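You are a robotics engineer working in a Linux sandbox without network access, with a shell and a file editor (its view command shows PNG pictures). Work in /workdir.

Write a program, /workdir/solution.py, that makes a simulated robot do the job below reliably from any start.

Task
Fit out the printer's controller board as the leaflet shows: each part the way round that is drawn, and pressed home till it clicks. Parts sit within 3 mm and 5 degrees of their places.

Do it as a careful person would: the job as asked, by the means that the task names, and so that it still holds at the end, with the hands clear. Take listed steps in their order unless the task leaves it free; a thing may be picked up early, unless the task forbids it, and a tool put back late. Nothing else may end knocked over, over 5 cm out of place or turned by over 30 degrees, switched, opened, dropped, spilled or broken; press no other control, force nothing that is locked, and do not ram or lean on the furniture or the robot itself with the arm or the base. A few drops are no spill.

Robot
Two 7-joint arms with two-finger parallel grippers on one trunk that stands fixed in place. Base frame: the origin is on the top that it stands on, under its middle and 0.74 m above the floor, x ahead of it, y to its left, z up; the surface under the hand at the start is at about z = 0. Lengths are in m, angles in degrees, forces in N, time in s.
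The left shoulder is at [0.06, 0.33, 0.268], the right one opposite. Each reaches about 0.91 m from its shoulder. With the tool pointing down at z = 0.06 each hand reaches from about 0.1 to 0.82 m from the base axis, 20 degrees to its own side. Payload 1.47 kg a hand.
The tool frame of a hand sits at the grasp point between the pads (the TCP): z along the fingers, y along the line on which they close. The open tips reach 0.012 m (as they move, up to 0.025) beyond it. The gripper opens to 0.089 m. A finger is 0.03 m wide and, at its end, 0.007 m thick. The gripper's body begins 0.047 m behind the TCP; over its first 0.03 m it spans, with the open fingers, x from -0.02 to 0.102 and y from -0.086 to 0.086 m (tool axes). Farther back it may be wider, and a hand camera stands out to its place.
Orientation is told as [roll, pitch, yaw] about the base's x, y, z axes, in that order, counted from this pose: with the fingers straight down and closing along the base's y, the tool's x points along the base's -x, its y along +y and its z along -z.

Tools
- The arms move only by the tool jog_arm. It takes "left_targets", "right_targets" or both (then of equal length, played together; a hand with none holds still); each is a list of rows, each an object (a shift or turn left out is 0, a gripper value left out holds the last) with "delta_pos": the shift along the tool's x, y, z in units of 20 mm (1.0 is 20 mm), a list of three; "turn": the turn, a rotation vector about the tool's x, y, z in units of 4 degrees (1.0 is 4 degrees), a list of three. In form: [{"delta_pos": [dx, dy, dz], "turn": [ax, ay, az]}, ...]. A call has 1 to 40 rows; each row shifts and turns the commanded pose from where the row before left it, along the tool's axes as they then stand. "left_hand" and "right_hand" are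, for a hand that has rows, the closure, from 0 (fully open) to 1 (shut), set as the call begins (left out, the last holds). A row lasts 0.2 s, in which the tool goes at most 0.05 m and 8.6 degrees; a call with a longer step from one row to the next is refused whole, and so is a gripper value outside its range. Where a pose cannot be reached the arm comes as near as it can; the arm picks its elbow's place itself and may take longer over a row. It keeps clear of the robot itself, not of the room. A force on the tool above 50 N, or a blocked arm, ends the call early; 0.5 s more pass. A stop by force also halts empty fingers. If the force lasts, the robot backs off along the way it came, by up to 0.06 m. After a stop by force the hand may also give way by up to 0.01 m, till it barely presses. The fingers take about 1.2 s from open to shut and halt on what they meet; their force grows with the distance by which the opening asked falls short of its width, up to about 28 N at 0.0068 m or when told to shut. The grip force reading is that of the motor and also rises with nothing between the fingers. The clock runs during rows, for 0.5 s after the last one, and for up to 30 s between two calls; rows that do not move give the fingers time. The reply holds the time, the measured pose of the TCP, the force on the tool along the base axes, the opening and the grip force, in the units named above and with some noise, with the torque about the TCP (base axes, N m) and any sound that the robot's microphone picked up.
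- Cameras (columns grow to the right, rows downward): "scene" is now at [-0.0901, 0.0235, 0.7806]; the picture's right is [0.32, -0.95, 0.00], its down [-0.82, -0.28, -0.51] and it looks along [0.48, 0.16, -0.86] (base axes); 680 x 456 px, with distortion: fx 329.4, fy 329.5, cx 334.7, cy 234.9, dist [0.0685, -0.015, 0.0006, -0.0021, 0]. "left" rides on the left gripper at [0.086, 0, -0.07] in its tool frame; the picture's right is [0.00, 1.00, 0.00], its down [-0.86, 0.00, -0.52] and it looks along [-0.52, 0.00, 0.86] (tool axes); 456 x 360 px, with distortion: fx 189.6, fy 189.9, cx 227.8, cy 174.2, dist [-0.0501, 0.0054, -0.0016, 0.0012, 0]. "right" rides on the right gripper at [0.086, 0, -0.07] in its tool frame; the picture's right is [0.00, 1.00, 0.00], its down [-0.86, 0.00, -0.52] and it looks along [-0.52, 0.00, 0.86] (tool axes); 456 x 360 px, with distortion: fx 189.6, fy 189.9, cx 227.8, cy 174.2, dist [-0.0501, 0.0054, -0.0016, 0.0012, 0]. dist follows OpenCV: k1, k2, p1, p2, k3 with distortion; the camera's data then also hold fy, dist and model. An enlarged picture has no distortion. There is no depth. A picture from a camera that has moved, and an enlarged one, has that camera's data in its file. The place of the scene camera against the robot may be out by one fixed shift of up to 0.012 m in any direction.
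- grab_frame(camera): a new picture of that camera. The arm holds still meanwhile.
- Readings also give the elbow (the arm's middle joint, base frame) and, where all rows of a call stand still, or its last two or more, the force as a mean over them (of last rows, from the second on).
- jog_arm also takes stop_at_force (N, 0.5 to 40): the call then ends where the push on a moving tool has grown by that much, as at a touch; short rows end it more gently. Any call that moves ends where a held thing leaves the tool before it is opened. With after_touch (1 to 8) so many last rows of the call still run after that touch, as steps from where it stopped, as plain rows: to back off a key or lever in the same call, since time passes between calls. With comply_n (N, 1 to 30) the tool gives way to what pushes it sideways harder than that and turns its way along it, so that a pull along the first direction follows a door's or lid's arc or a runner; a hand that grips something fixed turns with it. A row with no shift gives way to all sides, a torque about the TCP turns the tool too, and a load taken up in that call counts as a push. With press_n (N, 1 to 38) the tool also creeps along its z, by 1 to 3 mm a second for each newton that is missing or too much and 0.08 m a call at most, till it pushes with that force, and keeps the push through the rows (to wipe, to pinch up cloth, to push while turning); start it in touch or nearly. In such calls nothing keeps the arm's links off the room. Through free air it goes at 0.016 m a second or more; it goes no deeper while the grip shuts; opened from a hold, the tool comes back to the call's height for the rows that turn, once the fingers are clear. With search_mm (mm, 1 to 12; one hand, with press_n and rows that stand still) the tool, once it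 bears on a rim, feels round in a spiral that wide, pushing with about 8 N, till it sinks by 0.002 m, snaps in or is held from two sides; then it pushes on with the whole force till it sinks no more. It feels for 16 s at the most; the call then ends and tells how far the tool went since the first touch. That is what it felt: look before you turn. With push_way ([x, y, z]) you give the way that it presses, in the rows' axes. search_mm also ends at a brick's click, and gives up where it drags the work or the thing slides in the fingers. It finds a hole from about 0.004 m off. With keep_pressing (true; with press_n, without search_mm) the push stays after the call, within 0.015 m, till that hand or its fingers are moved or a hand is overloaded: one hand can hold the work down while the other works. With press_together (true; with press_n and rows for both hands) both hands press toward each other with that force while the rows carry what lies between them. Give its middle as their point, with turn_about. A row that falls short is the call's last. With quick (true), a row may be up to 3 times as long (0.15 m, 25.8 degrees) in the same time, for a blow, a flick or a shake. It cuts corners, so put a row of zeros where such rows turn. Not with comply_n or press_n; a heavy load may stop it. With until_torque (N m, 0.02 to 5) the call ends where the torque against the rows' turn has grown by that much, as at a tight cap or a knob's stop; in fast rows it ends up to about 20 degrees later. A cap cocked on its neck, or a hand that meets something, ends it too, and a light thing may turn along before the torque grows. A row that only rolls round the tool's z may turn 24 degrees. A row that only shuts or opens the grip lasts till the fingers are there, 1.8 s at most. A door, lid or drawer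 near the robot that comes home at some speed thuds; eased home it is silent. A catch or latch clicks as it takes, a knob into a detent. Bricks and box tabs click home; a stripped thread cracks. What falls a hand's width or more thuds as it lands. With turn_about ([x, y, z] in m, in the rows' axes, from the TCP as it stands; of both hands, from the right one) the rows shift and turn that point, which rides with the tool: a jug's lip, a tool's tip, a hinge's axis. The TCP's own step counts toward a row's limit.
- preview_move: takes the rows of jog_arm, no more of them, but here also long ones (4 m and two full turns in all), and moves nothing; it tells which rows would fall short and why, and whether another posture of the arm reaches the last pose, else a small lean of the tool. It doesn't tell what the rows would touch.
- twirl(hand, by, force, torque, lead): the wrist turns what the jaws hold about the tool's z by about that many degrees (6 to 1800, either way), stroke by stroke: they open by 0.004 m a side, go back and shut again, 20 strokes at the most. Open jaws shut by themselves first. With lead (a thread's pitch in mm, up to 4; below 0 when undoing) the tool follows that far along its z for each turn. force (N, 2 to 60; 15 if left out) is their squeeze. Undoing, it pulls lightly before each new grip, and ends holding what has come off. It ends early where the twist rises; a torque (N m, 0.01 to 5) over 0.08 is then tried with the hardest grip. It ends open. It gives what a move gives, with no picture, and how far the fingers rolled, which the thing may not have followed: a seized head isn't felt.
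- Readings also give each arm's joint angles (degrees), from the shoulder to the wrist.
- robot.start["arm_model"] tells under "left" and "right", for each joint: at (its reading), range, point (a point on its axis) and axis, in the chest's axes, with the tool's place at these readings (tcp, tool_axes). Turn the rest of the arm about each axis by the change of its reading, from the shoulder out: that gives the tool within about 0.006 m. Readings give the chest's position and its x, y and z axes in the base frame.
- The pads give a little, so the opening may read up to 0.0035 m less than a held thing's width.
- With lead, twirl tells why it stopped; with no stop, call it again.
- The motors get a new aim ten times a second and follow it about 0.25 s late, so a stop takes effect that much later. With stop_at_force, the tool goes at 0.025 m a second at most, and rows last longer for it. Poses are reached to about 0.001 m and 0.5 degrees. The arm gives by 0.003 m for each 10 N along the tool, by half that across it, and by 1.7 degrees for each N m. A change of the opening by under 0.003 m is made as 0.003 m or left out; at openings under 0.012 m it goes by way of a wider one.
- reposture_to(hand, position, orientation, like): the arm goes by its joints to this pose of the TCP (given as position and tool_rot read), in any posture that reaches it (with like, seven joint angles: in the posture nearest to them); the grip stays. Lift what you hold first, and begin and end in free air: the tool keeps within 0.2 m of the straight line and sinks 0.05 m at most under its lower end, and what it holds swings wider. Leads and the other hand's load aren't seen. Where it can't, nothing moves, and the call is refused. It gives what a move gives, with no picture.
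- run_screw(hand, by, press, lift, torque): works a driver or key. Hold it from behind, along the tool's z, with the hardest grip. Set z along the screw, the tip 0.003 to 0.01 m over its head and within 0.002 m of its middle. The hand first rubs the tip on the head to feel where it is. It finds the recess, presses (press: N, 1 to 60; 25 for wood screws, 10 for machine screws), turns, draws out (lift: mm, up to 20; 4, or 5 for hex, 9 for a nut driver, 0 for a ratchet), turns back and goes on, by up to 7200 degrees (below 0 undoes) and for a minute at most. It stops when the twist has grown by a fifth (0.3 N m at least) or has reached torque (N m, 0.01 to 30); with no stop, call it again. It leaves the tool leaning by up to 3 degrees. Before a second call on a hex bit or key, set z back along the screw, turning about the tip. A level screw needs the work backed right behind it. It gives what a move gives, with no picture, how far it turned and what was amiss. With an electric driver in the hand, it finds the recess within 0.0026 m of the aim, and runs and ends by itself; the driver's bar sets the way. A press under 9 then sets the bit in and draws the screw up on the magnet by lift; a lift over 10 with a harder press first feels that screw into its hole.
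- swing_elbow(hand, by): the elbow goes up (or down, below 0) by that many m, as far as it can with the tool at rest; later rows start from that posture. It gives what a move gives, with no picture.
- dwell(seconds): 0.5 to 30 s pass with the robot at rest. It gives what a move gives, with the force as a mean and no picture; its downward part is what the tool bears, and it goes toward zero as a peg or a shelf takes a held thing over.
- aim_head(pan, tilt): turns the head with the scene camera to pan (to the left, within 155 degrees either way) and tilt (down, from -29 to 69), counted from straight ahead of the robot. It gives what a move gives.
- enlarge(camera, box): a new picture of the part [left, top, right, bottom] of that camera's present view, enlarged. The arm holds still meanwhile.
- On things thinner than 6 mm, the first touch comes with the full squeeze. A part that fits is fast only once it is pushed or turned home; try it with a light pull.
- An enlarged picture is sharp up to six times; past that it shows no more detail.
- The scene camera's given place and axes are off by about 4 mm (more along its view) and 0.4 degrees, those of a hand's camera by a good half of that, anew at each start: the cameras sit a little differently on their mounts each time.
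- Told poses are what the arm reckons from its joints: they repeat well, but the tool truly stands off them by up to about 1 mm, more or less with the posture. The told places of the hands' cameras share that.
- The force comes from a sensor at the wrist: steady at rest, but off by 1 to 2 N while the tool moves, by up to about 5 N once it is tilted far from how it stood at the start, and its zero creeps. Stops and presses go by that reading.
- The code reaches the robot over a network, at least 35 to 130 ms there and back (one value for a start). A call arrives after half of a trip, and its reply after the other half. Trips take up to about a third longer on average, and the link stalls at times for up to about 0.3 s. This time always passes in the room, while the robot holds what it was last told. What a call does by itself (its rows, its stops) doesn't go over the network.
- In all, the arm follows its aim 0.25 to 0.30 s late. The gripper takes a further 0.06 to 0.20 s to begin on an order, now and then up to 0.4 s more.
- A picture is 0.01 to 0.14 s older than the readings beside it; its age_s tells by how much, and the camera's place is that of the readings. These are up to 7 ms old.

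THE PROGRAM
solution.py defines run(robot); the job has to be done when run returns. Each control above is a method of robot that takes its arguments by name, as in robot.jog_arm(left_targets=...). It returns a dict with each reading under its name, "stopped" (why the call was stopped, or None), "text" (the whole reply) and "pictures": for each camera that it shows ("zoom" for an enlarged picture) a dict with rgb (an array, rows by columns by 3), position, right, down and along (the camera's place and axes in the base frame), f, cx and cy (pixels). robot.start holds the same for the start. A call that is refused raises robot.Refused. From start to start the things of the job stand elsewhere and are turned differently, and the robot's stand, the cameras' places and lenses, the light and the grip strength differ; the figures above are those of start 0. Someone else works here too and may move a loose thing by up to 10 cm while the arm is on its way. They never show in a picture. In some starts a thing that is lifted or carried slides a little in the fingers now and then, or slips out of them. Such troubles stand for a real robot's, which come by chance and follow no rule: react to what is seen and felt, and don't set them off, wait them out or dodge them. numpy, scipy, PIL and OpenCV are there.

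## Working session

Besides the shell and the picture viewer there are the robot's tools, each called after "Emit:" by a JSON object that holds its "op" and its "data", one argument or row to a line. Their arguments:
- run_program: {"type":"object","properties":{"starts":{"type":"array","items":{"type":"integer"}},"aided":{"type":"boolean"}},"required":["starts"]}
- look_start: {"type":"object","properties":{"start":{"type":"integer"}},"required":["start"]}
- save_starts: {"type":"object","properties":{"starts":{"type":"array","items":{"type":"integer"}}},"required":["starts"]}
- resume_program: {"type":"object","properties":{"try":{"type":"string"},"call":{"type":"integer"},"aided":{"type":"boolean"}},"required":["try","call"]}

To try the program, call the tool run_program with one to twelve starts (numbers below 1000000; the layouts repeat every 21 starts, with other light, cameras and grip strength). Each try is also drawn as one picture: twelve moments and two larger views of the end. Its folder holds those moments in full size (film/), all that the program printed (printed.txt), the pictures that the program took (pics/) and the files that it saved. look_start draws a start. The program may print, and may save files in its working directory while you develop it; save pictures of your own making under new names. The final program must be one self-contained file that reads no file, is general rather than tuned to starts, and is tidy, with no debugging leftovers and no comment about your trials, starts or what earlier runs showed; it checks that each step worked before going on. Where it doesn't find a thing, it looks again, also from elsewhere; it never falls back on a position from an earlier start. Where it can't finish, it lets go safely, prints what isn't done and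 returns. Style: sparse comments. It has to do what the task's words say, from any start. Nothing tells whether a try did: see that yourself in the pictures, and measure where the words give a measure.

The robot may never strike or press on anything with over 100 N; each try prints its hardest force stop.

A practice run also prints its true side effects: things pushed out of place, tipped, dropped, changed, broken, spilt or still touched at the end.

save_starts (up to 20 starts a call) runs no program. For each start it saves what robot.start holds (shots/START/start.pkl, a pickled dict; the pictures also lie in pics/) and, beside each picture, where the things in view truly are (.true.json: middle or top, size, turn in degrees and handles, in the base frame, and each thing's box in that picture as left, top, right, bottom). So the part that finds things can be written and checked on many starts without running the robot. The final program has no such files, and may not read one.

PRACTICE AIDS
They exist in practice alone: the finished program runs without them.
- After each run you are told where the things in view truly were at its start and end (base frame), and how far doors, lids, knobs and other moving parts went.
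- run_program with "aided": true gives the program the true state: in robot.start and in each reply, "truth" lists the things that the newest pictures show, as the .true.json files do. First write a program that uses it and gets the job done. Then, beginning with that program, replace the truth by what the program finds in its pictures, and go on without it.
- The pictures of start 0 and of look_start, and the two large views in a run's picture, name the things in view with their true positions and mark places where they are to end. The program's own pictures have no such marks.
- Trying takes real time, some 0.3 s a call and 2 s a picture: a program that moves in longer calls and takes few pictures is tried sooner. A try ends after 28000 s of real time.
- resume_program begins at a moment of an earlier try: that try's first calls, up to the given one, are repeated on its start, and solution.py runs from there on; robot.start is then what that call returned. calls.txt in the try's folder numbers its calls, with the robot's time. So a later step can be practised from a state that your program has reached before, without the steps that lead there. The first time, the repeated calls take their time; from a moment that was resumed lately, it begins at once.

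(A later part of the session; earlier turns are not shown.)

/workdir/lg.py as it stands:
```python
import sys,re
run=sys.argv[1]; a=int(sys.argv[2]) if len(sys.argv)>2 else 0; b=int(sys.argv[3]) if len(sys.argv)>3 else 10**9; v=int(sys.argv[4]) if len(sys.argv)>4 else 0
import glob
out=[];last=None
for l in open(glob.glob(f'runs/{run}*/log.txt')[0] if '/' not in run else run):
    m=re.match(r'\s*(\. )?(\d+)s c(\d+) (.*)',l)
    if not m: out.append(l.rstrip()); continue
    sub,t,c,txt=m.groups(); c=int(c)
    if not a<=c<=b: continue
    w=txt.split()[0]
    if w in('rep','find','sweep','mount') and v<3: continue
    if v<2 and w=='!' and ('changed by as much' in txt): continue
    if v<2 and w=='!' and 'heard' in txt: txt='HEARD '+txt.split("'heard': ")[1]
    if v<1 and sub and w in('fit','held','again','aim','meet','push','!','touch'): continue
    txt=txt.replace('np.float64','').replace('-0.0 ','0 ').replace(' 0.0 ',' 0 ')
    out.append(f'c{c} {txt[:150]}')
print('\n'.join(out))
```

Emit:
{"op": "run_program", "data": {
  "starts": [0,1,2,3,5,7,9,10,15,16,17,18],
  "aided": true
}}

```text
start 0: the program ran to its end; ended at 1331 s after 824 calls; force stops 0; side effects: none; picture: runs/023_start0/film.png
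truly, at the start (base frame, m): controller board middle [0.267, 0.364, 0.044], turned 119.0 degrees; pillar middle [0.205, 0.255, 0.018], turned 119.0 degrees; pillar middle [0.1, 0.194, 0.018], turned -23.0 degrees; yellow relay middle [0.115, 0.062, 0.008], turned 46.0 degrees; motor driver middle [0.423, 0.111, 0.008], turned -46.0 degrees; motor driver middle [0.668, 0.531, 0.008], turned 116.0 degrees; wide terminal middle [0.55, 0.245, 0.007], turned 76.0 degrees; motor driver middle [0.51, 0.301, 0.008], turned -135.0 degrees; motor driver middle [0.272, 0.165, 0.008], turned 120.0 degrees; blue fuse middle [0.066, 0.138, 0.002], turned -71.0 degrees; blue fuse middle [0.335, 0.175, 0.002], turned -95.0 degrees; radio module middle [0.209, 0.097, 0.008], turned 172.0 degrees; motor driver middle [0.621, 0.572, 0.008], turned 163.0 degrees; narrow terminal middle [0.186, 0.138, 0.007], turned -130.0 degrees; narrow terminal middle [0.35, -0.053, 0.007], turned 72.0 degrees; memory card middle [0.235, -0.023, 0.02], turned -146.0 degrees
truly, at the end (base frame, m): 
solution.py:1488: UserWarning: Optimal rotation is not uniquely or poorly defined for the given sets of vectors.
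  R = Rotation.align_vectors(aims, [grip.held[2, :3], -Z])[0].as_matrix()
Stopped: no relay could be fitted.
Not fitted: 1 relay, 2 fuse, 2 pillar, 1 fan bridge.

start 1: the program ran to its end; ended at 1119 s after 870 calls; force stops 3, the hardest at 51 N; side effects: none; picture: runs/023_start1/film.png
truly, at the start (base frame, m): controller board middle [0.525, 0.075, 0.044], turned -84.0 degrees; pillar middle [0.29, 0.07, 0.018], turned -55.0 degrees; pillar middle [0.319, -0.168, 0.018], turned -101.0 degrees; yellow relay middle [0.215, 0.13, 0.008], turned -57.0 degrees; motor driver middle [0.539, -0.073, 0.008], turned -165.0 degrees; motor driver middle [0.819, 0.092, 0.008], turned 101.0 degrees; wide terminal middle [0.755, 0.035, 0.007], turned 94.0 degrees; motor driver middle [0.645, 0.098, 0.008], turned -139.0 degrees; motor driver middle [0.642, -0.117, 0.008], turned -71.0 degrees; blue fuse middle [0.451, 0.285, 0.002], turned -13.0 degrees; blue fuse middle [0.391, 0.002, 0.002], turned -87.0 degrees; radio module middle [0.403, 0.105, 0.008], turned -8.0 degrees; motor driver middle [0.722, -0.075, 0.008], turned -166.0 degrees; narrow terminal middle [0.329, 0.048, 0.007], turned -79.0 degrees; narrow terminal middle [0.2, -0.001, 0.007], turned 149.0 degrees; memory card middle [0.304, -0.029, 0.02], turned 180.0 degrees
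truly, at the end (base frame, m): controller board middle [0.524, 0.075, 0.044], turned -84.0 degrees; pillar middle [0.29, 0.07, 0.018], turned -55.0 degrees; pillar middle [0.319, -0.168, 0.018], turned -101.0 degrees; yellow relay middle [0.499, -0.011, 0.062], turned 97.0 degrees; motor driver middle [0.56, 0.079, 0.056], turned -84.0 degrees; motor driver middle [0.567, 0.023, 0.056], turned -84.0 degrees; wide terminal middle [0.474, 0.146, 0.054], turned 96.0 degrees; motor driver middle [0.554, 0.135, 0.056], turned -84.0 degrees; motor driver middle [0.557, 0.107, 0.057], turned -83.0 degrees; blue fuse middle [0.451, 0.285, 0.002], turned -13.0 degrees; blue fuse middle [0.391, 0.002, 0.002], turned -87.0 degrees; radio module middle [0.525, 0.013, 0.052], turned -84.0 degrees; motor driver middle [0.563, 0.051, 0.056], turned -84.0 degrees; narrow terminal middle [0.479, 0.106, 0.054], turned -84.0 degrees; narrow terminal middle [0.482, 0.075, 0.054], turned 97.0 degrees; memory card middle [0.513, 0.14, 0.058], turned -84.0 degrees
Stopped: no clear way.
Not fitted: 1 relay, 2 fuse, 2 pillar, 1 fan bridge.

start 2: the program ran to its end; ended at 537 s after 353 calls; force stops 0; side effects: none; picture: runs/023_start2/film.png
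truly, at the start (base frame, m): controller board middle [0.565, 0.089, 0.044], turned 93.0 degrees; pillar middle [0.461, -0.129, 0.018], turned 48.0 degrees; pillar middle [0.675, 0.041, 0.018], turned -54.0 degrees; yellow relay middle [0.415, 0.085, 0.008], turned -89.0 degrees; motor driver middle [0.719, 0.114, 0.008], turned 41.0 degrees; motor driver middle [0.74, -0.069, 0.008], turned 54.0 degrees; wide terminal middle [0.693, -0.006, 0.007], turned -136.0 degrees; motor driver middle [0.53, -0.058, 0.008], turned -168.0 degrees; motor driver middle [0.682, -0.129, 0.008], turned 14.0 degrees; blue fuse middle [0.241, 0.172, 0.002], turned -6.0 degrees; blue fuse middle [0.609, -0.122, 0.002], turned 17.0 degrees; radio module middle [0.43, 0.031, 0.008], turned 127.0 degrees; motor driver middle [0.682, 0.223, 0.008], turned 159.0 degrees; narrow terminal middle [0.327, -0.1, 0.007], turned 24.0 degrees; narrow terminal middle [0.485, -0.07, 0.007], turned 21.0 degrees; memory card middle [0.265, -0.007, 0.02], turned 179.0 degrees
truly, at the end (base frame, m): controller board middle [0.565, 0.089, 0.044], turned 93.0 degrees; pillar middle [0.461, -0.129, 0.018], turned 48.0 degrees; pillar middle [0.675, 0.041, 0.018], turned -54.0 degrees; yellow relay middle [0.415, 0.085, 0.008], turned -89.0 degrees; motor driver middle [0.532, 0.031, 0.056], turned 93.0 degrees; motor driver middle [0.529, 0.087, 0.056], turned 93.0 degrees; wide terminal middle [0.693, -0.006, 0.007], turned -136.0 degrees; motor driver middle [0.526, 0.143, 0.056], turned 93.0 degrees; motor driver middle [0.527, 0.115, 0.056], turned 93.0 degrees; blue fuse middle [0.241, 0.172, 0.002], turned -6.0 degrees; blue fuse middle [0.609, -0.122, 0.002], turned 17.0 degrees; radio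 module middle [0.571, 0.152, 0.057], turned 93.0 degrees; motor driver middle [0.531, 0.059, 0.056], turned 93.0 degrees; narrow terminal middle [0.327, -0.1, 0.007], turned 24.0 degrees; narrow terminal middle [0.485, -0.07, 0.007], turned 21.0 degrees; memory card middle [0.265, -0.007, 0.02], turned 179.0 degrees
solution.py:1488: UserWarning: Optimal rotation is not uniquely or poorly defined for the given sets of vectors.
  R = Rotation.align_vectors(aims, [grip.held[2, :3], -Z])[0].as_matrix()
Stopped: there is no way to take up a radio.
Not fitted: 1 radio, 1 card, 2 narrow terminal, 1 wide terminal, 1 relay, 2 fuse, 2 pillar, 1 fan bridge.

start 3: the program ran to its end; ended at 958 s after 468 calls; force stops 0; side effects: none; picture: runs/023_start3/film.png
truly, at the start (base frame, m): controller board middle [0.34, 0.27, 0.044], turned -134.0 degrees; pillar middle [0.265, 0.132, 0.018], turned -176.0 degrees; pillar middle [0.291, 0.092, 0.018], turned -53.0 degrees; yellow relay middle [0.217, 0.174, 0.008], turned -15.0 degrees; motor driver middle [0.592, 0.546, 0.008], turned 140.0 degrees; motor driver middle [0.714, 0.428, 0.008], turned -114.0 degrees; wide terminal middle [0.701, 0.482, 0.007], turned -28.0 degrees; motor driver middle [0.482, 0.486, 0.008], turned -154.0 degrees; motor driver middle [0.426, 0.182, 0.008], turned 166.0 degrees; blue fuse middle [0.255, 0.017, 0.002], turned 145.0 degrees; blue fuse middle [0.572, 0.371, 0.002], turned 80.0 degrees; radio module middle [0.191, 0.072, 0.008], turned -81.0 degrees; motor driver middle [0.53, 0.314, 0.008], turned 112.0 degrees; narrow terminal middle [0.228, -0.101, 0.007], turned 10.0 degrees; narrow terminal middle [0.354, 0.136, 0.007], turned -88.0 degrees;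 memory card middle [0.331, 0.002, 0.02], turned -143.0 degrees
truly, at the end (base frame, m): controller board middle [0.34, 0.27, 0.044], turned -134.0 degrees; pillar middle [0.265, 0.132, 0.018], turned -176.0 degrees; pillar middle [0.291, 0.092, 0.018], turned -53.0 degrees; yellow relay middle [0.217, 0.174, 0.008], turned -15.0 degrees; motor driver middle [0.366, 0.245, 0.056], turned -134.0 degrees; motor driver middle [0.346, 0.225, 0.056], turned -134.0 degrees; wide terminal middle [0.701, 0.482, 0.007], turned -28.0 degrees; motor driver middle [0.31, -0.175, 0.012], turned -180.0 degrees; motor driver middle [0.404, 0.286, 0.056], turned -133.0 degrees; blue fuse middle [0.255, 0.017, 0.002], turned 145.0 degrees; blue fuse middle [0.572, 0.371, 0.002], turned 80.0 degrees; radio module middle [0.191, 0.072, 0.008], turned -81.0 degrees; motor driver middle [0.385, 0.266, 0.056], turned -134.0 degrees; narrow terminal middle [0.228, -0.101, 0.007], turned 10.0 degrees; narrow terminal middle [0.354, 0.136, 0.007], turned -88.0 degrees; memory card middle [0.331, 0.002, 0.02], turned -143.0 degrees
solution.py:1488: UserWarning: Optimal rotation is not uniquely or poorly defined for the given sets of vectors.
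  R = Rotation.align_vectors(aims, [grip.held[2, :3], -Z])[0].as_matrix()
Stopped: no driver could be fitted.
Not fitted: 1 driver, 1 radio, 1 card, 2 narrow terminal, 1 wide terminal, 1 relay, 2 fuse, 2 pillar, 1 fan bridge.

start 5: the program ran to its end; ended at 1608 s after 1058 calls; force stops 0; side effects: none; picture: runs/023_start5/film.png
truly, at the start (base frame, m): controller board middle [0.283, 0.252, 0.044], turned -117.0 degrees; pillar middle [0.291, -0.067, 0.018], turned -98.0 degrees; pillar middle [0.071, 0.064, 0.018], turned -170.0 degrees; yellow relay middle [0.395, 0.054, 0.008], turned -40.0 degrees; motor driver middle [0.657, 0.472, 0.008], turned 166.0 degrees; motor driver middle [0.478, 0.294, 0.008], turned 0.0 degrees; wide terminal middle [0.324, 0.52, 0.007], turned 34.0 degrees; motor driver middle [0.452, 0.39, 0.008], turned -8.0 degrees; motor driver middle [0.683, 0.425, 0.008], turned -104.0 degrees; blue fuse middle [0.456, 0.218, 0.002], turned -43.0 degrees; blue fuse middle [0.534, 0.244, 0.002], turned 170.0 degrees; radio module middle [0.443, 0.17, 0.008], turned 48.0 degrees; motor driver middle [0.374, 0.125, 0.008], turned -132.0 degrees; narrow terminal middle [0.07, 0.168, 0.007], turned -85.0 degrees; narrow terminal middle [0.146, 0.102, 0.007], turned -113.0 degrees; memory card middle [0.188, -0.046, 0.02], turned -127.0 degrees
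truly, at the end (base frame, m): controller board middle [0.283, 0.252, 0.044], turned -117.0 degrees; pillar middle [0.291, -0.067, 0.018], turned -98.0 degrees; pillar middle [0.071, 0.064, 0.018], turned -170.0 degrees; yellow relay middle [0.209, 0.197, 0.059], turned -117.0 degrees; motor driver middle [0.303, 0.21, 0.056], turned -117.0 degrees; motor driver middle [0.328, 0.26, 0.056], turned -117.0 degrees; wide terminal middle [0.28, 0.338, 0.054], turned 63.0 degrees; motor driver middle [0.315, 0.235, 0.056], turned -117.0 degrees; motor driver middle [0.29, 0.185, 0.056], turned -117.0 degrees; blue fuse middle [0.235, 0.249, 0.054], turned -117.0 degrees; blue fuse middle [0.222, 0.226, 0.059], turned 63.0 degrees; radio module middle [0.25, 0.199, 0.052], turned -117.0 degrees; motor driver middle [0.34, 0.285, 0.056], turned -117.0 degrees; narrow terminal middle [0.248, 0.275, 0.054], turned -116.0 degrees; narrow terminal middle [0.262, 0.303, 0.054], turned 64.0 degrees; memory card middle [0.309, 0.312, 0.058], turned -116.0 degrees
Stopped: the arm took another posture.
Not fitted: 1 fuse, 2 pillar, 1 fan bridge.

start 7: the program ran to its end; ended at 1131 s after 1078 calls; force stops 0; side effects: none; picture: runs/023_start7/film.png
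truly, at the start (base frame, m): controller board middle [0.365, 0.242, 0.044], turned -135.0 degrees; pillar middle [0.232, -0.096, 0.018], turned -163.0 degrees; pillar middle [0.298, 0.339, 0.018], turned 111.0 degrees; yellow relay middle [0.187, 0.263, 0.008], turned -35.0 degrees; motor driver middle [0.576, 0.37, 0.008], turned 21.0 degrees; motor driver middle [0.396, 0.116, 0.008], turned -173.0 degrees; wide terminal middle [0.49, 0.332, 0.007], turned 118.0 degrees; motor driver middle [0.445, 0.507, 0.008], turned -113.0 degrees; motor driver middle [0.368, 0.435, 0.008], turned -44.0 degrees; blue fuse middle [0.501, 0.239, 0.002], turned 139.0 degrees; blue fuse middle [0.182, 0.15, 0.002], turned -15.0 degrees; radio module middle [0.238, 0.146, 0.008], turned -72.0 degrees; motor driver middle [0.337, 0.398, 0.008], turned -130.0 degrees; narrow terminal middle [0.472, 0.164, 0.007], turned -138.0 degrees; narrow terminal middle [0.364, -0.026, 0.007], turned -105.0 degrees; memory card middle [0.229, -0.014, 0.02], turned -121.0 degrees
truly, at the end (base frame, m): 
Stopped: no clear way.
Not fitted: 1 radio, 1 card, 2 narrow terminal, 1 wide terminal, 1 relay, 2 fuse, 2 pillar, 1 fan bridge.

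start 9: the program ran to its end; ended at 734 s after 460 calls; force stops 2, the hardest at 52 N; side effects: none; picture: runs/023_start9/film.png
truly, at the start (base frame, m): controller board middle [0.171, -0.131, 0.044], turned 170.0 degrees; pillar middle [0.148, -0.43, 0.018], turned -33.0 degrees; pillar middle [0.369, -0.105, 0.018], turned 129.0 degrees; yellow relay middle [0.26, -0.315, 0.008], turned 59.0 degrees; motor driver middle [0.175, 0.195, 0.008], turned -142.0 degrees; motor driver middle [0.407, 0.003, 0.008], turned -63.0 degrees; wide terminal middle [0.238, 0.134, 0.007], turned -58.0 degrees; motor driver middle [0.226, 0.086, 0.008], turned 109.0 degrees; motor driver middle [0.229, -0.002, 0.008], turned 87.0 degrees; blue fuse middle [0.177, -0.279, 0.002], turned -8.0 degrees; blue fuse middle [0.344, -0.253, 0.002], turned 103.0 degrees; radio module middle [0.39, -0.329, 0.008], turned 13.0 degrees; motor driver middle [0.139, 0.075, 0.008], turned -34.0 degrees; narrow terminal middle [0.011, -0.231, 0.007], turned -9.0 degrees; narrow terminal middle [0.352, -0.163, 0.007], turned -174.0 degrees; memory card middle [0.322, -0.443, 0.02], turned -93.0 degrees
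truly, at the end (base frame, m): controller board middle [0.171, -0.131, 0.044], turned 170.0 degrees; pillar middle [0.369, -0.105, 0.018], turned 129.0 degrees; yellow relay middle [0.26, -0.315, 0.008], turned 59.0 degrees; motor driver middle [0.11, -0.158, 0.056], turned 170.0 degrees; motor driver middle [0.138, -0.162, 0.056], turned 170.0 degrees; wide terminal middle [0.238, 0.134, 0.007], turned -58.0 degrees; motor driver middle [0.165, -0.167, 0.056], turned 170.0 degrees; motor driver middle [0.221, -0.176, 0.056], turned 171.0 degrees; blue fuse middle [0.177, -0.279, 0.002], turned -8.0 degrees; blue fuse middle [0.344, -0.253, 0.002], turned 103.0 degrees; radio module middle [0.111, -0.115, 0.054], turned 170.0 degrees; motor driver middle [0.193, -0.172, 0.056], turned 170.0 degrees; narrow terminal middle [0.011, -0.231, 0.007], turned -9.0 degrees; narrow terminal middle [0.352, -0.163, 0.007], turned -174.0 degrees; memory card middle [0.322, -0.443, 0.02], turned -93.0 degrees; fan bridge middle [0.379, 0.154, 0.009], turned 88.0 degrees
Stopped: there is no way to take up a radio.
Not fitted: 1 radio, 1 card, 2 narrow terminal, 1 wide terminal, 1 relay, 2 fuse, 2 pillar, 1 fan bridge.

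start 10: the program ran to its end; ended at 908 s after 643 calls; force stops 0; side effects: none; picture: runs/023_start10/film.png
truly, at the start (base frame, m): controller board middle [0.41, 0.296, 0.044], turned -139.0 degrees; pillar middle [0.258, 0.359, 0.018], turned 73.0 degrees; pillar middle [0.624, 0.363, 0.018], turned 17.0 degrees; yellow relay middle [0.397, 0.008, 0.008], turned 140.0 degrees; motor driver middle [0.245, 0.463, 0.008], turned -167.0 degrees; motor driver middle [0.529, 0.463, 0.008], turned -180.0 degrees; wide terminal middle [0.651, 0.281, 0.007], turned 106.0 degrees; motor driver middle [0.379, 0.115, 0.008], turned 161.0 degrees; motor driver middle [0.486, 0.184, 0.008], turned -106.0 degrees; blue fuse middle [0.452, -0.082, 0.002], turned 160.0 degrees; blue fuse middle [0.297, -0.067, 0.002], turned 131.0 degrees; radio module middle [0.273, 0.22, 0.008], turned -76.0 degrees; motor driver middle [0.555, 0.415, 0.008], turned -155.0 degrees; narrow terminal middle [0.335, 0.016, 0.007], turned -8.0 degrees; narrow terminal middle [0.438, 0.162, 0.007], turned 124.0 degrees; memory card middle [0.223, 0.041, 0.02], turned -144.0 degrees
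truly, at the end (base frame, m): controller board middle [0.409, 0.296, 0.044], turned -139.0 degrees; pillar middle [0.258, 0.359, 0.018], turned 73.0 degrees; pillar middle [0.624, 0.363, 0.018], turned 17.0 degrees; yellow relay middle [0.316, 0.279, 0.063], turned -139.0 degrees; motor driver middle [0.391, 0.232, 0.056], turned -140.0 degrees; motor driver middle [0.412, 0.251, 0.056], turned -139.0 degrees; wide terminal middle [0.439, 0.378, 0.054], turned -139.0 degrees; motor driver middle [0.454, 0.287, 0.056], turned -139.0 degrees; motor driver middle [0.475, 0.306, 0.056], turned -139.0 degrees; blue fuse middle [0.452, -0.082, 0.002], turned 160.0 degrees; blue fuse middle [0.297, -0.067, 0.002], turned 131.0 degrees; radio module middle [0.359, 0.26, 0.052], turned -139.0 degrees; motor driver middle [0.433, 0.269, 0.056], turned -139.0 degrees; narrow terminal middle [0.386, 0.331, 0.054], turned -139.0 degrees; narrow terminal middle [0.409, 0.352, 0.054], turned 41.0 degrees; memory card middle [0.456, 0.342, 0.059], turned -139.0 degrees
Stopped: there is no way to take up a relay.
Not fitted: 1 relay, 2 fuse, 2 pillar, 1 fan bridge.

start 15: the program ran to its end; ended at 598 s after 362 calls; force stops 0; side effects: none; picture: runs/023_start15/film.png
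truly, at the start (base frame, m): controller board middle [0.403, 0.276, 0.044], turned -135.0 degrees; pillar middle [0.614, 0.258, 0.018], turned 158.0 degrees; pillar middle [0.471, 0.08, 0.018], turned 15.0 degrees; yellow relay middle [0.313, 0.149, 0.008], turned 30.0 degrees; motor driver middle [0.61, 0.536, 0.008], turned -138.0 degrees; motor driver middle [0.335, 0.374, 0.008], turned 47.0 degrees; wide terminal middle [0.375, 0.432, 0.007], turned 42.0 degrees; motor driver middle [0.549, 0.204, 0.008], turned -35.0 degrees; motor driver middle [0.475, 0.621, 0.008], turned -27.0 degrees; blue fuse middle [0.212, 0.167, 0.002], turned 167.0 degrees; blue fuse middle [0.365, 0.037, 0.002], turned 159.0 degrees; radio module middle [0.391, 0.093, 0.008], turned 8.0 degrees; motor driver middle [0.54, 0.44, 0.008], turned -24.0 degrees; narrow terminal middle [0.258, 0.284, 0.007], turned 61.0 degrees; narrow terminal middle [0.259, 0.01, 0.007], turned -106.0 degrees; memory card middle [0.187, 0.034, 0.02], turned -127.0 degrees
truly, at the end (base frame, m): controller board middle [0.403, 0.276, 0.044], turned -135.0 degrees; pillar middle [0.614, 0.258, 0.018], turned 158.0 degrees; pillar middle [0.471, 0.08, 0.018], turned 15.0 degrees; yellow relay middle [0.313, 0.149, 0.008], turned 30.0 degrees; motor driver middle [0.409, 0.231, 0.056], turned -135.0 degrees; motor driver middle [0.448, 0.27, 0.056], turned -135.0 degrees; wide terminal middle [0.375, 0.432, 0.007], turned 42.0 degrees; motor driver middle [0.468, 0.29, 0.056], turned -136.0 degrees; motor driver middle [0.389, 0.211, 0.056], turned -135.0 degrees; blue fuse middle [0.212, 0.167, 0.002], turned 167.0 degrees; blue fuse middle [0.365, 0.037, 0.002], turned 159.0 degrees; radio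 module middle [0.36, 0.235, 0.058], turned -151.0 degrees; motor driver middle [0.429, 0.25, 0.057], turned -135.0 degrees; narrow terminal middle [0.258, 0.284, 0.007], turned 61.0 degrees; narrow terminal middle [0.259, 0.01, 0.007], turned -106.0 degrees; memory card middle [0.187, 0.034, 0.02], turned -127.0 degrees
Stopped: there is no way to take up a radio.
Not fitted: 1 radio, 1 card, 2 narrow terminal, 1 wide terminal, 1 relay, 2 fuse, 2 pillar, 1 fan bridge.

start 16: the program ran to its end; ended at 1875 s after 1304 calls; force stops 0; side effects: none; picture: runs/023_start16/film.png
truly, at the start (base frame, m): controller board middle [0.34, 0.281, 0.044], turned -127.0 degrees; pillar middle [0.437, 0.139, 0.018], turned 162.0 degrees; pillar middle [0.477, 0.349, 0.018], turned -120.0 degrees; yellow relay middle [0.134, 0.198, 0.008], turned 156.0 degrees; motor driver middle [0.272, 0.439, 0.008], turned -143.0 degrees; motor driver middle [0.446, 0.422, 0.008], turned 159.0 degrees; wide terminal middle [0.425, 0.485, 0.007], turned -34.0 degrees; motor driver middle [0.545, 0.621, 0.008], turned -59.0 degrees; motor driver middle [0.663, 0.364, 0.008], turned -110.0 degrees; blue fuse middle [0.2, 0.341, 0.002], turned -111.0 degrees; blue fuse middle [0.21, 0.167, 0.002], turned -2.0 degrees; radio module middle [0.131, 0.01, 0.008], turned 140.0 degrees; motor driver middle [0.506, 0.23, 0.008], turned 22.0 degrees; narrow terminal middle [0.091, -0.034, 0.007], turned -143.0 degrees; narrow terminal middle [0.242, 0.106, 0.007], turned -36.0 degrees; memory card middle [0.301, 0.023, 0.02], turned -135.0 degrees
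truly, at the end (base frame, m): controller board middle [0.34, 0.281, 0.044], turned -127.0 degrees; pillar middle [0.317, 0.189, 0.06], turned 155.0 degrees; pillar middle [0.422, 0.33, 0.06], turned -121.0 degrees; yellow relay middle [0.257, 0.24, 0.059], turned 53.0 degrees; motor driver middle [0.386, 0.282, 0.056], turned -126.0 degrees; motor driver middle [0.336, 0.215, 0.056], turned -127.0 degrees; wide terminal middle [0.352, 0.367, 0.054], turned -127.0 degrees; motor driver middle [0.352, 0.237, 0.056], turned -127.0 degrees; motor driver middle [0.369, 0.26, 0.056], turned -127.0 degrees; blue fuse middle [0.276, 0.266, 0.054], turned 53.0 degrees; blue fuse middle [0.292, 0.287, 0.053], turned -127.0 degrees; radio module middle [0.298, 0.235, 0.052], turned -127.0 degrees; motor driver middle [0.402, 0.305, 0.056], turned -127.0 degrees; narrow terminal middle [0.309, 0.31, 0.054], turned -127.0 degrees; narrow terminal middle [0.328, 0.335, 0.054], turned 53.0 degrees; fan bridge middle [0.206, -0.161, 0.009], turned -90.0 degrees
Stopped: the board is not where it was.
Not fitted: 1 fan bridge.

start 17: the program ran to its end; ended at 1275 s after 922 calls; force stops 0; side effects: none; picture: runs/023_start17/film.png
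truly, at the start (base frame, m): controller board middle [0.258, 0.168, 0.044], turned 43.0 degrees; pillar middle [0.431, 0.092, 0.018], turned 75.0 degrees; pillar middle [0.018, 0.167, 0.018], turned -15.0 degrees; yellow relay middle [0.326, -0.036, 0.008], turned 149.0 degrees; motor driver middle [0.613, 0.262, 0.008], turned -102.0 degrees; motor driver middle [0.403, 0.297, 0.008], turned 158.0 degrees; wide terminal middle [0.32, 0.308, 0.007], turned -45.0 degrees; motor driver middle [0.364, 0.049, 0.008], turned -47.0 degrees; motor driver middle [0.54, 0.394, 0.008], turned -115.0 degrees; blue fuse middle [0.076, -0.124, 0.002], turned 126.0 degrees; blue fuse middle [0.166, 0.246, 0.002], turned -179.0 degrees; radio module middle [0.106, -0.007, 0.008], turned 114.0 degrees; motor driver middle [0.427, 0.449, 0.008], turned -174.0 degrees; narrow terminal middle [0.171, 0.033, 0.007], turned 25.0 degrees; narrow terminal middle [0.24, -0.203, 0.007], turned -122.0 degrees; memory card middle [0.189, -0.063, 0.02], turned -136.0 degrees
truly, at the end (base frame, m): controller board middle [0.258, 0.168, 0.044], turned 43.0 degrees; pillar middle [0.169, 0.134, 0.06], turned 110.0 degrees; pillar middle [0.298, 0.254, 0.06], turned -81.0 degrees; yellow relay middle [0.347, 0.193, 0.059], turned -138.0 degrees; motor driver middle [0.274, 0.232, 0.056], turned 43.0 degrees; motor driver middle [0.213, 0.175, 0.056], turned 43.0 degrees; wide terminal middle [0.231, 0.085, 0.054], turned 43.0 degrees; motor driver middle [0.193, 0.156, 0.056], turned 43.0 degrees; motor driver middle [0.254, 0.213, 0.056], turned 43.0 degrees; blue fuse middle [0.323, 0.171, 0.054], turned -137.0 degrees; radio module middle [0.308, 0.206, 0.052], turned 43.0 degrees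; motor driver middle [0.234, 0.194, 0.056], turned 43.0 degrees; narrow terminal middle [0.283, 0.133, 0.054], turned 43.0 degrees; narrow terminal middle [0.261, 0.112, 0.054], turned 43.0 degrees; fan bridge middle [0.325, -0.25, 0.009], turned -90.0 degrees
Stopped: the board is not where it was.
Not fitted: 1 fan bridge.

start 18: the program ran to its end; ended at 931 s after 644 calls; force stops 0; side effects: none; picture: runs/023_start18/film.png
truly, at the start (base frame, m): controller board middle [0.335, 0.347, 0.044], turned 126.0 degrees; pillar middle [0.186, 0.187, 0.018], turned -91.0 degrees; pillar middle [0.096, 0.189, 0.018], turned 69.0 degrees; yellow relay middle [0.415, 0.093, 0.008], turned -38.0 degrees; motor driver middle [0.363, 0.508, 0.008], turned -111.0 degrees; motor driver middle [0.731, 0.408, 0.008], turned 165.0 degrees; wide terminal middle [0.509, 0.386, 0.007], turned -69.0 degrees; motor driver middle [0.387, 0.178, 0.008], turned 123.0 degrees; motor driver middle [0.491, 0.48, 0.008], turned 163.0 degrees; blue fuse middle [0.275, -0.077, 0.002], turned 98.0 degrees; blue fuse middle [0.213, 0.08, 0.002], turned 10.0 degrees; radio module middle [0.445, 0.177, 0.008], turned -128.0 degrees; motor driver middle [0.178, 0.279, 0.008], turned 168.0 degrees; narrow terminal middle [0.265, -0.149, 0.007], turned 36.0 degrees; narrow terminal middle [0.059, -0.044, 0.007], turned 118.0 degrees; memory card middle [0.232, -0.016, 0.02], turned -135.0 degrees
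truly, at the end (base frame, m): controller board middle [0.335, 0.347, 0.044], turned 126.0 degrees; pillar middle [0.186, 0.187, 0.018], turned -91.0 degrees; pillar middle [0.096, 0.189, 0.018], turned 69.0 degrees; yellow relay middle [0.415, 0.093, 0.008], turned -38.0 degrees; motor driver middle [0.34, 0.281, 0.056], turned 127.0 degrees; motor driver middle [0.273, 0.371, 0.056], turned 126.0 degrees; wide terminal middle [0.509, 0.386, 0.007], turned -69.0 degrees; motor driver middle [0.306, 0.326, 0.056], turned 126.0 degrees; motor driver middle [0.29, 0.349, 0.056], turned 127.0 degrees; blue fuse middle [0.275, -0.077, 0.002], turned 98.0 degrees; blue fuse middle [0.213, 0.08, 0.002], turned 10.0 degrees; radio module middle [0.099, -0.037, 0.009], turned -127.0 degrees; motor driver middle [0.323, 0.304, 0.056], turned 126.0 degrees; narrow terminal middle [0.265, -0.149, 0.007], turned 36.0 degrees; narrow terminal middle [0.064, -0.047, 0.007], turned 107.0 degrees; memory card middle [0.232, -0.016, 0.02], turned -135.0 degrees
Stopped: there is no way to take up a radio.
Not fitted: 1 radio, 1 card, 2 narrow terminal, 1 wide terminal, 1 relay, 2 fuse, 2 pillar, 1 fan bridge.
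```

```bash
cd /workdir && for s in 0 1 2 3 5 7 9 10 15 16 17 18; do echo "== $s: $(tail -1 runs/023_start$s/log.txt)"; grep -E 'TROUBLE|CRASH' runs/023_start$s/log.txt | sed -E 's/^[0-9]+s (c[0-9]+) TROUBLE the /\1 /; s/^[0-9]+s (c[0-9]+) TROUBLE /\1 /' | cut -c1-60 | awk '{k=$0; sub(/^c[0-9]+ /,"",k); if(k==p){n++} else {if(n)printf "(x%d) ",n+1; n=0; printf "| %s ",$0}; p=k} END{if(n)printf "(x%d)",n+1; print ""}'; done
```

```text
== 0: 1331s c820 END real 3362
| c127 driver is not where it was (x2) | c210 arm took another posture (x2) | c548 relay slipped out of the fingers (x2) | c627 relay does not click home | c632 relay is not where it was 
== 1: 1119s c868 END real 2820
| c331 radio does not go in | c342 radio does not land on the rim of its seat | c631 relay does not click home | c634 relay is not where it was | c759 no relay is to be seen | c789 relay is not where it was (x3) | c836 no clear way to park | c846 relay is not where it was | c853 no clear way (x4)
== 2: 537s c353 END real 1421
| c265 radio slipped out of the fingers | c349 radio does not click home | c350 there is no way to take up a radio (x10)
== 3: 958s c468 END real 3430
| c125 driver slipped out of the fingers | c236 there is no way to take up a driver 
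== 5: 1608s c1050 END real 4083
| c303 radio does not go in | c451 narrow terminal does not go in (x3) | c539 narrow terminal is not where it was (x2) | c589 a pose is out of reach | c603 narrow terminal does not land on the rim of its seat (x2) | c841 fuse is not where it was (x2) | c913 a pose is out of reach | c920 fuse is not where it was | c921 no clear way to park (x2) | c932 arm took another posture | c1023 a pose is out of reach | c1026 no clear way to park (x2) | c1037 a pose is out of reach | c1044 arm took another posture 
== 7: 1130s c1077 END real 2789
| c76 driver slipped out of the fingers | c325 radio does not go in (x3) | c503 no clear way to park | c608 no radio is to be seen | c621 arm took another posture | c704 no clear way (x2) | c803 no radio is to be seen (x3) | c1069 no clear way 
== 9: 734s c460 END real 1905
| c180 stopped in row 5 (left hand): the arm was blocked; the  | c353 a pose is out of reach | c395 radio does not go in | c451 radio does not click home | c451 there is no way to take up a radio (x9)
== 10: 908s c643 END real 2340
| c237 driver is not where it was | c305 board is not where it was | c334 radio does not go in | c415 narrow terminal slipped out of the fingers | c634 relay does not click home | c639 relay is not where it was | c640 there is no way to take up a relay (x10)
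== 15: 598s c362 END real 1691
| c130 a pose is out of reach | c145 arm took another posture | c320 radio does not go in | c360 radio does not click home | c361 there is no way to take up a radio (x10)
== 16: 1875s c1289 END real 4876
| c66 driver is not where it was (x6) | c262 arm took another posture (x3) | c296 driver is not where it was | c645 arm took another posture (x4) | c701 relay does not click home | c758 relay does not go in | c765 board is not where it was | c791 relay does not click home | c797 relay is not where it was | c862 fuse can not be taken up from here (x2) | c920 stopped in row 4 (right hand): the arm was blocked (arm | c926 a pose is out of reach | c935 arm took another posture (x2) | c951 a pose is out of reach (x2) | c965 arm took another posture (x2) | c1126 board is not where it was (x12)
== 17: 1275s c915 END real 3545
| c215 driver slipped out of the fingers | c625 a pose is out of reach | c719 no clear way (x2) | c761 arm took another posture (x3) | c788 board is not where it was (x9)
== 18: 929s c641 END real 2425
| c106 driver does not go in | c126 driver slipped out of the fingers | c248 arm took another posture (x2) | c408 radio does not go in (x6) | c581 radio slipped out of the fingers | c600 radio is not where it was | c641 there is no way to take up a radio (x4)
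```

```bash
cd /workdir && cat > st.py <<'E'
import sys,glob,re,collections
import numpy as np
rows=collections.defaultdict(list)
for f in sorted(glob.glob(f'runs/{sys.argv[1]}_*/log.txt')):
    s=f.split('start')[1].split('/')[0]; cur=None
    for l in open(f):
        m=re.match(r'\s*(\. )?(\d+)s c(\d+) (.*)',l)
        if not m: continue
        c,t=m.group(3),m.group(4)
        m=re.match(r'rim (.*) (left|right) (\S+)',t)
        if m: cur=[f'{s}:c{c} {m.group(2)[0]} rim{float(m.group(3)):.1f}']; rows[m.group(1)].append(cur); F=0; continue
        if cur is None: continue
        if t.startswith('push'): F=t.split()[1]
        m=re.match(r'lowered .* (\S+) of (\S+) .* (\d+)$',t)
        if m: cur.append(f'L{float(m.group(1))+float(m.group(2)):.1f}'+('*' if m.group(3)!='0' else ''))
        m=re.match(r'proud \D+? (-?[\d.]+) (\w+)',t)
        if m: cur.append(f'P{float(m.group(1)):.1f}')
        m=re.match(r'pressed \D+? (-?[\d.]+) (\d)',t)
        if m: cur.append(f'{F}N>{float(m.group(1)):.1f}'+('*' if m.group(2)!='0' else ''))
        if t.startswith('FITTED'): cur.append('ok'); cur=None
        elif t.startswith('TROUBLE'): cur.append('!'+t.split()[-1]); cur=None
for k,v in rows.items():
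    if len(sys.argv)>2 and not any(a in k for a in sys.argv[2:]): continue
    print('##',k); print(' | '.join(' '.join(r) for r in v))
E
python st.py 023
```

```text
## driver
0:c51 r rim0.4 L1.3 P1.7 23N>0.4* ok | 0:c102 r rim0.1 L1.4 P1.5 23N>0.1* ok | 0:c158 r rim-0.9 L1.4 P1.1 23N>-0.2* ok | 0:c224 l rim2.0 L1.4 ok | 0:c282 l rim0.0 L1.4 P1.5 23N>0.0* ok | 1:c51 r rim0.8 L1.2 ok | 1:c88 l rim0.8 L1.5 P1.8 23N>0.3* ok | 1:c151 l rim-0.5 L1.0 ok | 1:c206 l rim0.5 L1.2 P1.4 23N>-0.0* ok | 1:c275 l rim-0.9 L1.5 P1.3 30N>-0.3* ok | 10:c50 l rim0.2 L1.1 ok | 10:c92 l rim0.5 L1.3 ok | 10:c132 r rim0.1 L1.3 ok | 10:c172 r rim0.1 L1.5 P1.1 23N>-0.3* ok | 10:c272 l rim-0.2 L1.3 P1.6 23N>0.1* ok | 15:c72 l rim0.2 L1.6 ok | 15:c113 r rim1.0 L1.6 P1.7 23N>0.2* !reach | 15:c167 r rim1.7 L1.4 P1.9 30N>0.5* ok | 15:c217 r rim0.2 L1.3 ok | 15:c258 r rim-0.3 L1.4 P1.2 23N>-0.1* ok | 16:c126 l rim-0.6 L1.5 P1.5 23N>0.3* ok | 16:c173 r rim-0.1 L1.3 P1.6 30N>-0.1* ok | 16:c225 r rim1.0 L0.9 ok | 16:c275 r rim0.5 L1.6 P1.6 23N>0.2* ok | 16:c333 r rim-0.0 L1.4 P1.8 23N>0.2* ok | 17:c51 r rim0.7 L1.2 ok | 17:c93 r rim-0.7 L1.0 P1.5 30N>0.2* ok | 17:c145 r rim-1.0 L1.1 ok | 17:c187 r rim0.8 L1.1 P1.8 23N>0.2* ok | 17:c267 r rim0.4 L1.4 ok | 18:c51 r rim-0.0 L1.2 P1.6 30N>0.2* ok | 18:c97 l rim-1.9 L0.9 !in | 18:c150 l rim-1.3 L0.8 P0.8 23N>-0.5* ok | 18:c196 l rim0.6 L1.2 P0.5 23N>-0.7* ok | 18:c271 l rim0.0 L1.3 P0.8 30N>-0.9* ok | 18:c346 l rim-0.7 L0.9 P0.9 30N>-0.7* ok | 2:c50 r rim0.1 L1.6 ok | 2:c89 r rim0.4 L1.5 P1.3 23N>-0.0* ok | 2:c133 l rim-0.5 L1.3 P0.9 23N>-0.3* ok | 2:c180 l rim-0.8 L1.3 ok | 2:c236 l rim-1.0 L1.2 P1.4 23N>0.1* ok | 3:c50 l rim-0.1 L1.3 P1.3 23N>-0.1* ok | 3:c99 r rim0.1 L1.7 P1.2 23N>-0.1* ok | 3:c163 r rim-0.5 L1.3 ok | 3:c219 r rim-0.7 L1.3 P1.2 30N>-0.4*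 ok | 5:c49 l rim-0.1 L1.2 ok | 5:c91 r rim0.6 L1.4 P1.5 30N>0.0* ok | 5:c139 r rim0.7 L1.2 P1.8 23N>0.4* ok | 5:c185 r rim-0.1 L1.4 P1.5 23N>0.3* ok | 5:c249 r rim-0.0 L1.5 P1.5 23N>0.1* ok | 7:c51 l rim0.7 L1.5 P1.5 23N>0.1* ok | 7:c114 r rim0.9 L1.6 P1.5 30N>0.2* ok | 7:c163 r rim-0.4 L1.4 P1.1 30N>-0.2* ok | 7:c230 l rim-0.0 L1.1 ok | 7:c269 r rim-0.1 L1.3 P1.2 30N>-0.1* ok | 9:c51 l rim0.6 L1.3 P1.3 30N>-0.0* ok | 9:c100 l rim0.2 L1.4 P1.3 30N>0.0* ok | 9:c220 l rim0.2 L0.9 P1.4 23N>-0.2* ok | 9:c269 l rim-0.2 L1.6 P1.4 23N>-0.2* ok | 9:c318 l rim0.1 L1.1 P1.1 23N>-0.3* ok
## radio
0:c323 l rim1.6 L4.9 L5.9 L4.9 P5.0 36N>-1.2* ok | 1:c310 l rim-0.9 L5.3 L5.3 L5.3 !in | 1:c350 l rim-1.9 L5.0 L5.3 L4.9 P4.8 30N>-0.7* ok | 10:c313 r rim0.2 L5.2 L5.2 L5.3 !in | 10:c342 r rim0.2 L4.8 L4.7 P5.2 41N>-1.4* ok | 15:c295 l rim-0.2 L5.2 L6.1 L6.2 !in | 15:c328 l rim-0.1 L5.4 L5.2 L5.1 P12.4 !home | 16:c397 l rim0.1 L5.0 L4.5 P4.5 30N>0.0* ok | 17:c292 r rim-0.5 L3.6 P3.0 23N>-0.8* ok | 18:c383 l rim-0.5 L5.6 L5.4 L5.6 !in | 18:c416 l rim0.1 L5.3 L5.2 L5.7 !in | 18:c449 l rim-0.5 L5.4 L5.3 L5.4 !in | 18:c496 l rim0.1 L5.6 L5.5 L5.2 !in | 18:c529 l rim-0.4 L5.4 L5.2 L5.3 !in | 18:c558 l rim-0.2 L5.3 L5.4 L5.4 !in | 2:c321 l rim-0.7 L5.2 L5.3 L5.1 P8.5 !home | 5:c282 r rim0.2 L4.8 L5.3 L5.4 !in | 5:c311 r rim-0.3 L4.7 P3.4 30N>-1.1* ok | 7:c303 r rim0.2 L5.2 L5.2 L5.7 !in | 7:c333 r rim0.1 L4.7 L4.8 L5.3 !in | 7:c363 r rim-0.3 L4.9 L5.0 L5.5 !in | 9:c372 l rim-0.3 L5.4 L5.2 L6.1 !in | 9:c404 l rim-0.1 L5.1 L5.1 L4.8 P4.2 51N>3.1 P3.7 48N>3.5 !home
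## card
0:c378 r rim2.9 L0.8* ok | 1:c400 l rim1.0 L4.1 ok | 10:c391 l rim0.9 L4.1 ok | 16:c442 l rim0.9 L4.4 ok | 17:c333 l rim0.9 L4.2 P3.2 23N>-1.4* ok | 5:c352 l rim1.4 L4.1 ok
## narrow terminal
0:c413 l rim1.4 L1.2 P0.9 30N>-0.5* ok | 0:c463 l rim0.0 L1.2 P1.2 23N>-0.5* ok | 1:c440 r rim0.6 L1.2 ok | 1:c479 l rim0.4 L0.0* ok | 10:c452 l rim1.6 L1.3 P1.0 30N>-0.3* ok | 10:c498 l rim0.3 L1.3 P0.7 30N>-0.8* ok | 16:c484 l rim0.4 L1.2 P1.1 23N>-0.4* ok | 16:c548 r rim0.5 L1.0 ok | 17:c385 r rim0.3 L1.2 P0.8 30N>-0.6* ok | 17:c447 l rim0.3 L1.3 P0.7 30N>-0.7* ok | 5:c392 r rim1.5 L1.3 ok | 5:c442 r rim-0.3 L1.6 !in | 5:c473 r rim-0.1 L1.3 !in | 5:c511 r rim0.3 L1.3 !in | 5:c653 r rim0.4 L1.4 P0.6 30N>-0.6* ok
## wide terminal
0:c519 r rim0.4 L1.4 P0.8 36N>-0.8* ok | 1:c535 l rim0.0 L1.4 P1.2 36N>-0.4* ok | 10:c565 l rim0.0 L1.2 P0.9 30N>-0.5* ok | 16:c609 l rim0.8 L1.3 P1.0 36N>-0.4* ok | 17:c495 r rim0.4 L1.1 ok | 5:c705 r rim0.9 L1.1 P1.1 30N>-0.3* ok
## relay
0:c601 l rim0.2 L5.4 L5.9 L5.3 P-2.8 !home | 1:c583 r rim0.6 L5.5 L5.8 L5.1 P5.6 51N>4.7 P4.8 51N>4.7 !home | 10:c613 l rim0.3 L5.6 L4.8 P6.7 !home | 16:c675 r rim-1.0 L6.5 L6.0 L5.6 P8.0 !home | 16:c737 r rim-1.3 L7.6 L7.6 L7.4 !in | 16:c777 r rim-0.6 L5.2 P7.2 !home | 16:c827 r rim0.5 L5.5 L5.4 L4.9 P4.7 23N>0.3* ok | 17:c535 l rim1.2 L5.3 L6.1 L4.8 P4.5 30N>-0.6* ok | 5:c759 r rim1.4 L4.7 P5.7 30N>-0.1* ok
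## fuse
16:c897 r rim-0.1 L3.5 P2.8 23N>-1.0* ok | 16:c1037 l rim-0.4 L3.8 P3.1 23N>-0.2* ok | 17:c596 r rim0.9 L4.3 P4.7 23N>-0.3* ok | 17:c666 l rim0.6 L4.9 L5.0 L3.0 ok | 5:c812 r rim-0.1 L5.1 L5.2 L4.2 ok | 5:c885 r rim0.3 L5.2 L5.0 L5.3 P7.4 !reach | 5:c1007 r rim-0.2 L4.8 P6.5 !reach
## pillar
16:c1071 l rim-0.3 L1.0 ok | 16:c1097 l rim-0.2 L1.5 ok | 17:c707 r rim0.1 L0.3 ok | 17:c738 r rim-0.4 L0.3 ok
```

```bash
cd /workdir && python lg.py 023_start18 370 425 1 | cut -c1-140; python lg.py 023_start17 285 305 1 | cut -c1-140
```

```text
c370 again radio [1.29] 1.00 [-0.3 -0.5 -0.2 0 0 1.2]
c370 again relay [1.18, 1.16] 0.76 [1.6 -2.3 -1.9 0.1 0 0.0]
c372 fit radio 1.00 [-0.1 0 0.5 0 0 -0.4]
c374 shut left radio 14.70 for 14.90 F [27.6] [0.3 0.6 0.2] [-0.2 0.1 -0.1 0 0.0 0.2]
c376 held radio stayed 1.00 0.68 slid 0.99 [0 -0.2 0 -0.1 0.5 -0.0]
c376 fit radio 0.99 [-0.1 0.1 0.1 0.1 -0.1 0.1]
c378 held radio stayed 0.81 0.68 slid 0.81 [-1.2 -0.1 1.5 0.1 -0.5 0.0]
c378 fit radio 1.00 [0.0 0 -0.1 -0.1 0 -0.0]
c379 again board [1.1] 0.52 [-0.5 0.7 0.3 0.1 0 -0.0]
c379 fit board 0.84 [0 0.2 -0.6 0.1 -0.1 0.0]
c381 held radio stayed 0.65 0.69 slid 0.73 [-0.3 0 0.3 0 -1.4 0.0]
c381 fit radio 1.00 [0.1 0 0 -0.3 0 -0.1]
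c381 fit board 0.91 [0.2 0.1 0.4 0 0 -0.1]
c383 rim radio left -0.49
c384 fit radio 0.84 [0.2 -0.3 0 0.4 0.3 0.1]
c384 fit board 0.88 [0 -0.1 0 0 0 -0.0]
c385 aim [0 0 -0.2 0.1 0.2 0.2]
c386 lower True 8.00 [-0.2 0.2 1.1]
c387 push 9 [1.2 3.1 6.9] -0.20 0
c388 push 12 [0.7 -0.8 9.9] -0.60 0
c388 lowered radio -0.58 of 6.20 [-0.2 -0.8 0 0.2 0.1 0.2] [0.7 -0.8 9.9] 0
c390 fit radio 0.99 [0 0 0 0 0.1 0.0]
c390 fit board 0.85 [0.1 0.4 0 0 0 0.0]
c391 aim [0.1 0.4 0 0.1 0.1 0.2]
c392 lower True 9.60 [0.2 0.8 0.3]
c393 push 9 [-0.4 2.6 5.5] -1.30 0
c394 push 12 [0.3 -0.8 9.3] -2.00 0
c395 lower True 7.70 [-0.8 -0.2 2.2]
c396 push 9 [-0.4 -0.8 8.5] -0.10 0
c397 push 12 [-0.9 -1.3 12.2] -0.30 0
c397 lowered radio -0.77 of 6.20 [0.4 -0.1 0 0.3 0 0.3] [-0.9 -1.3 12.2] 0
c399 fit radio 0.99 [0 0.1 0 0.3 0.3 0.0]
c399 fit board 0.86 [-0.1 -0.2 0 0 0 -0.0]
c400 aim [1.2 -3.4 0.7 0.5 0.2 0.1]
c401 lower True 8.30 [0.4 0.2 0.6]
c402 push 9 [0.1 -1.6 8.4] 0.00 0
c403 push 12 [-1.4 1.6 12.6] -0.10 0
c403 lowered radio -0.61 of 6.20 [-0.1 -3.0 0.1 1.0 0.3 0.1] [-1.4 1.6 12.6] 0
c406 held radio stayed 0.69 0.68 slid 0.56 [1.2 -0.1 -1.7 0 -1.6 -0.1]
c406 fit radio 0.98 [0 0.2 0.1 0.2 -0.3 0.3]
c406 in radio 0.25 [-2.4 -10.0 6.5 -2.3 0.5 -0.0]
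c407 resync [1.6 -3.1 0.5 0.4 0.3 0.5]
c408 TROUBLE the radio does not go in
c411 held radio stayed 0.85 0.67 slid 0.42 [-5.2 0.1 3.6 0.2 -26.6 -0.1]
c411 fit radio 1.00 [-0.1 0 0 0.2 -0.1 0.1]
c412 again board [1.11] 0.53 [-0.2 0.1 0 0.1 0 -0.1]
c412 fit board 0.88 [0.0 0.2 -0.4 0 0 0.1]
c414 held radio stayed 0.56 0.67 slid 0.59 [-0.3 0 0.3 0.2 -1.0 -0.0]
c414 fit radio 1.00 [0 0 0 0 -0.1 0.0]
c414 fit board 0.93 [0.0 -0.2 0.3 0 0.0 -0.0]
c416 rim radio left 0.13
c417 fit radio 0.93 [-0.1 0.1 0 0.1 0.1 -0.1]
c417 fit board 0.85 [-0.1 0.2 0 0 0 0.0]
c418 aim [-0.1 -0.4 0.1 0.2 -0.3 -0.1]
c419 lower True 8.20 [-0.3 -0.1 0.8]
c420 push 9 [0.8 2.3 7.2] -0.50 0
c421 push 12 [1.0 0 9.8] -0.80 0
c421 lowered radio -0.89 of 6.20 [-0.3 -0.2 0 0.2 0.1 -0.1] [1.0 0 9.8] 0
c423 fit radio 0.91 [0 0 0 0.1 0.1 -0.0]
c423 fit board 0.85 [0 0.1 0 0 0 0.0]
c424 aim [-0.2 0.5 0.3 0.1 0 -0.1]
c425 lower True 9.60 [-1.9 2.0 1.6]
c285 held radio stayed 0.80 0.97 slid 0.77 [-5.2 0 -4.4 0 -50.4 -0.1]
c285 fit radio 0.98 [0.0 -0.1 0 0.4 0 -0.0]
c287 held radio stayed 0.61 0.95 slid 0.56 [-0.6 -0.1 -2.7 0.1 15.4 -0.0]
c287 fit radio 0.99 [0 0 0 0 -0.2 0.1]
c288 again board [1.36] 0.72 [-0.3 -0.5 -0.9 0 -0.1 -0.1]
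c288 fit board 0.75 [0.3 -0.2 0.7 0 0 -0.0]
c290 held radio stayed 0.49 0.95 slid 0.53 [-0.6 -0.1 -2.8 0.1 15.1 0.1]
c290 fit radio 0.92 [0.0 0 0 0.3 0.3 -0.3]
c290 fit board 0.67 [0.2 -0.4 0.7 0 0 -0.1]
c292 rim radio right -0.50
c293 fit radio 0.92 [0.4 -0.4 -0.2 0.1 -0.1 0.1]
c293 fit board 0.66 [-0.1 0.1 0 0 0 0.0]
c294 aim [0 0.1 -0.1 -0.1 0.2 -0.0]
c295 lower True 6.90 [-0.4 0 0.3]
c296 push 9 [-0.3 -0.1 9.0] -0.40 0
c297 push 12 [0.6 1.3 10.5] -1.30 0
c298 lower False 5.50 [1.5 2.5 5.5]
c298 lowered radio -2.63 of 6.20 [-0.3 0.5 0.1 -0.1 0 0.1] [1.5 2.5 5.5] 0
c299 push 17 [1.1 2.0 14.3] -2.20 0
c301 held radio stayed 0.21 0.82 slid 0.28 [0.2 0 -2.3 0 21.2 0.0]
c301 fit radio 0.94 [-0.2 0.2 0.5 2.3 2.6 -0.3]
c301 in radio -4.18 [-0.8 0.3 2.0 3.7 0.8 -0.5]
```

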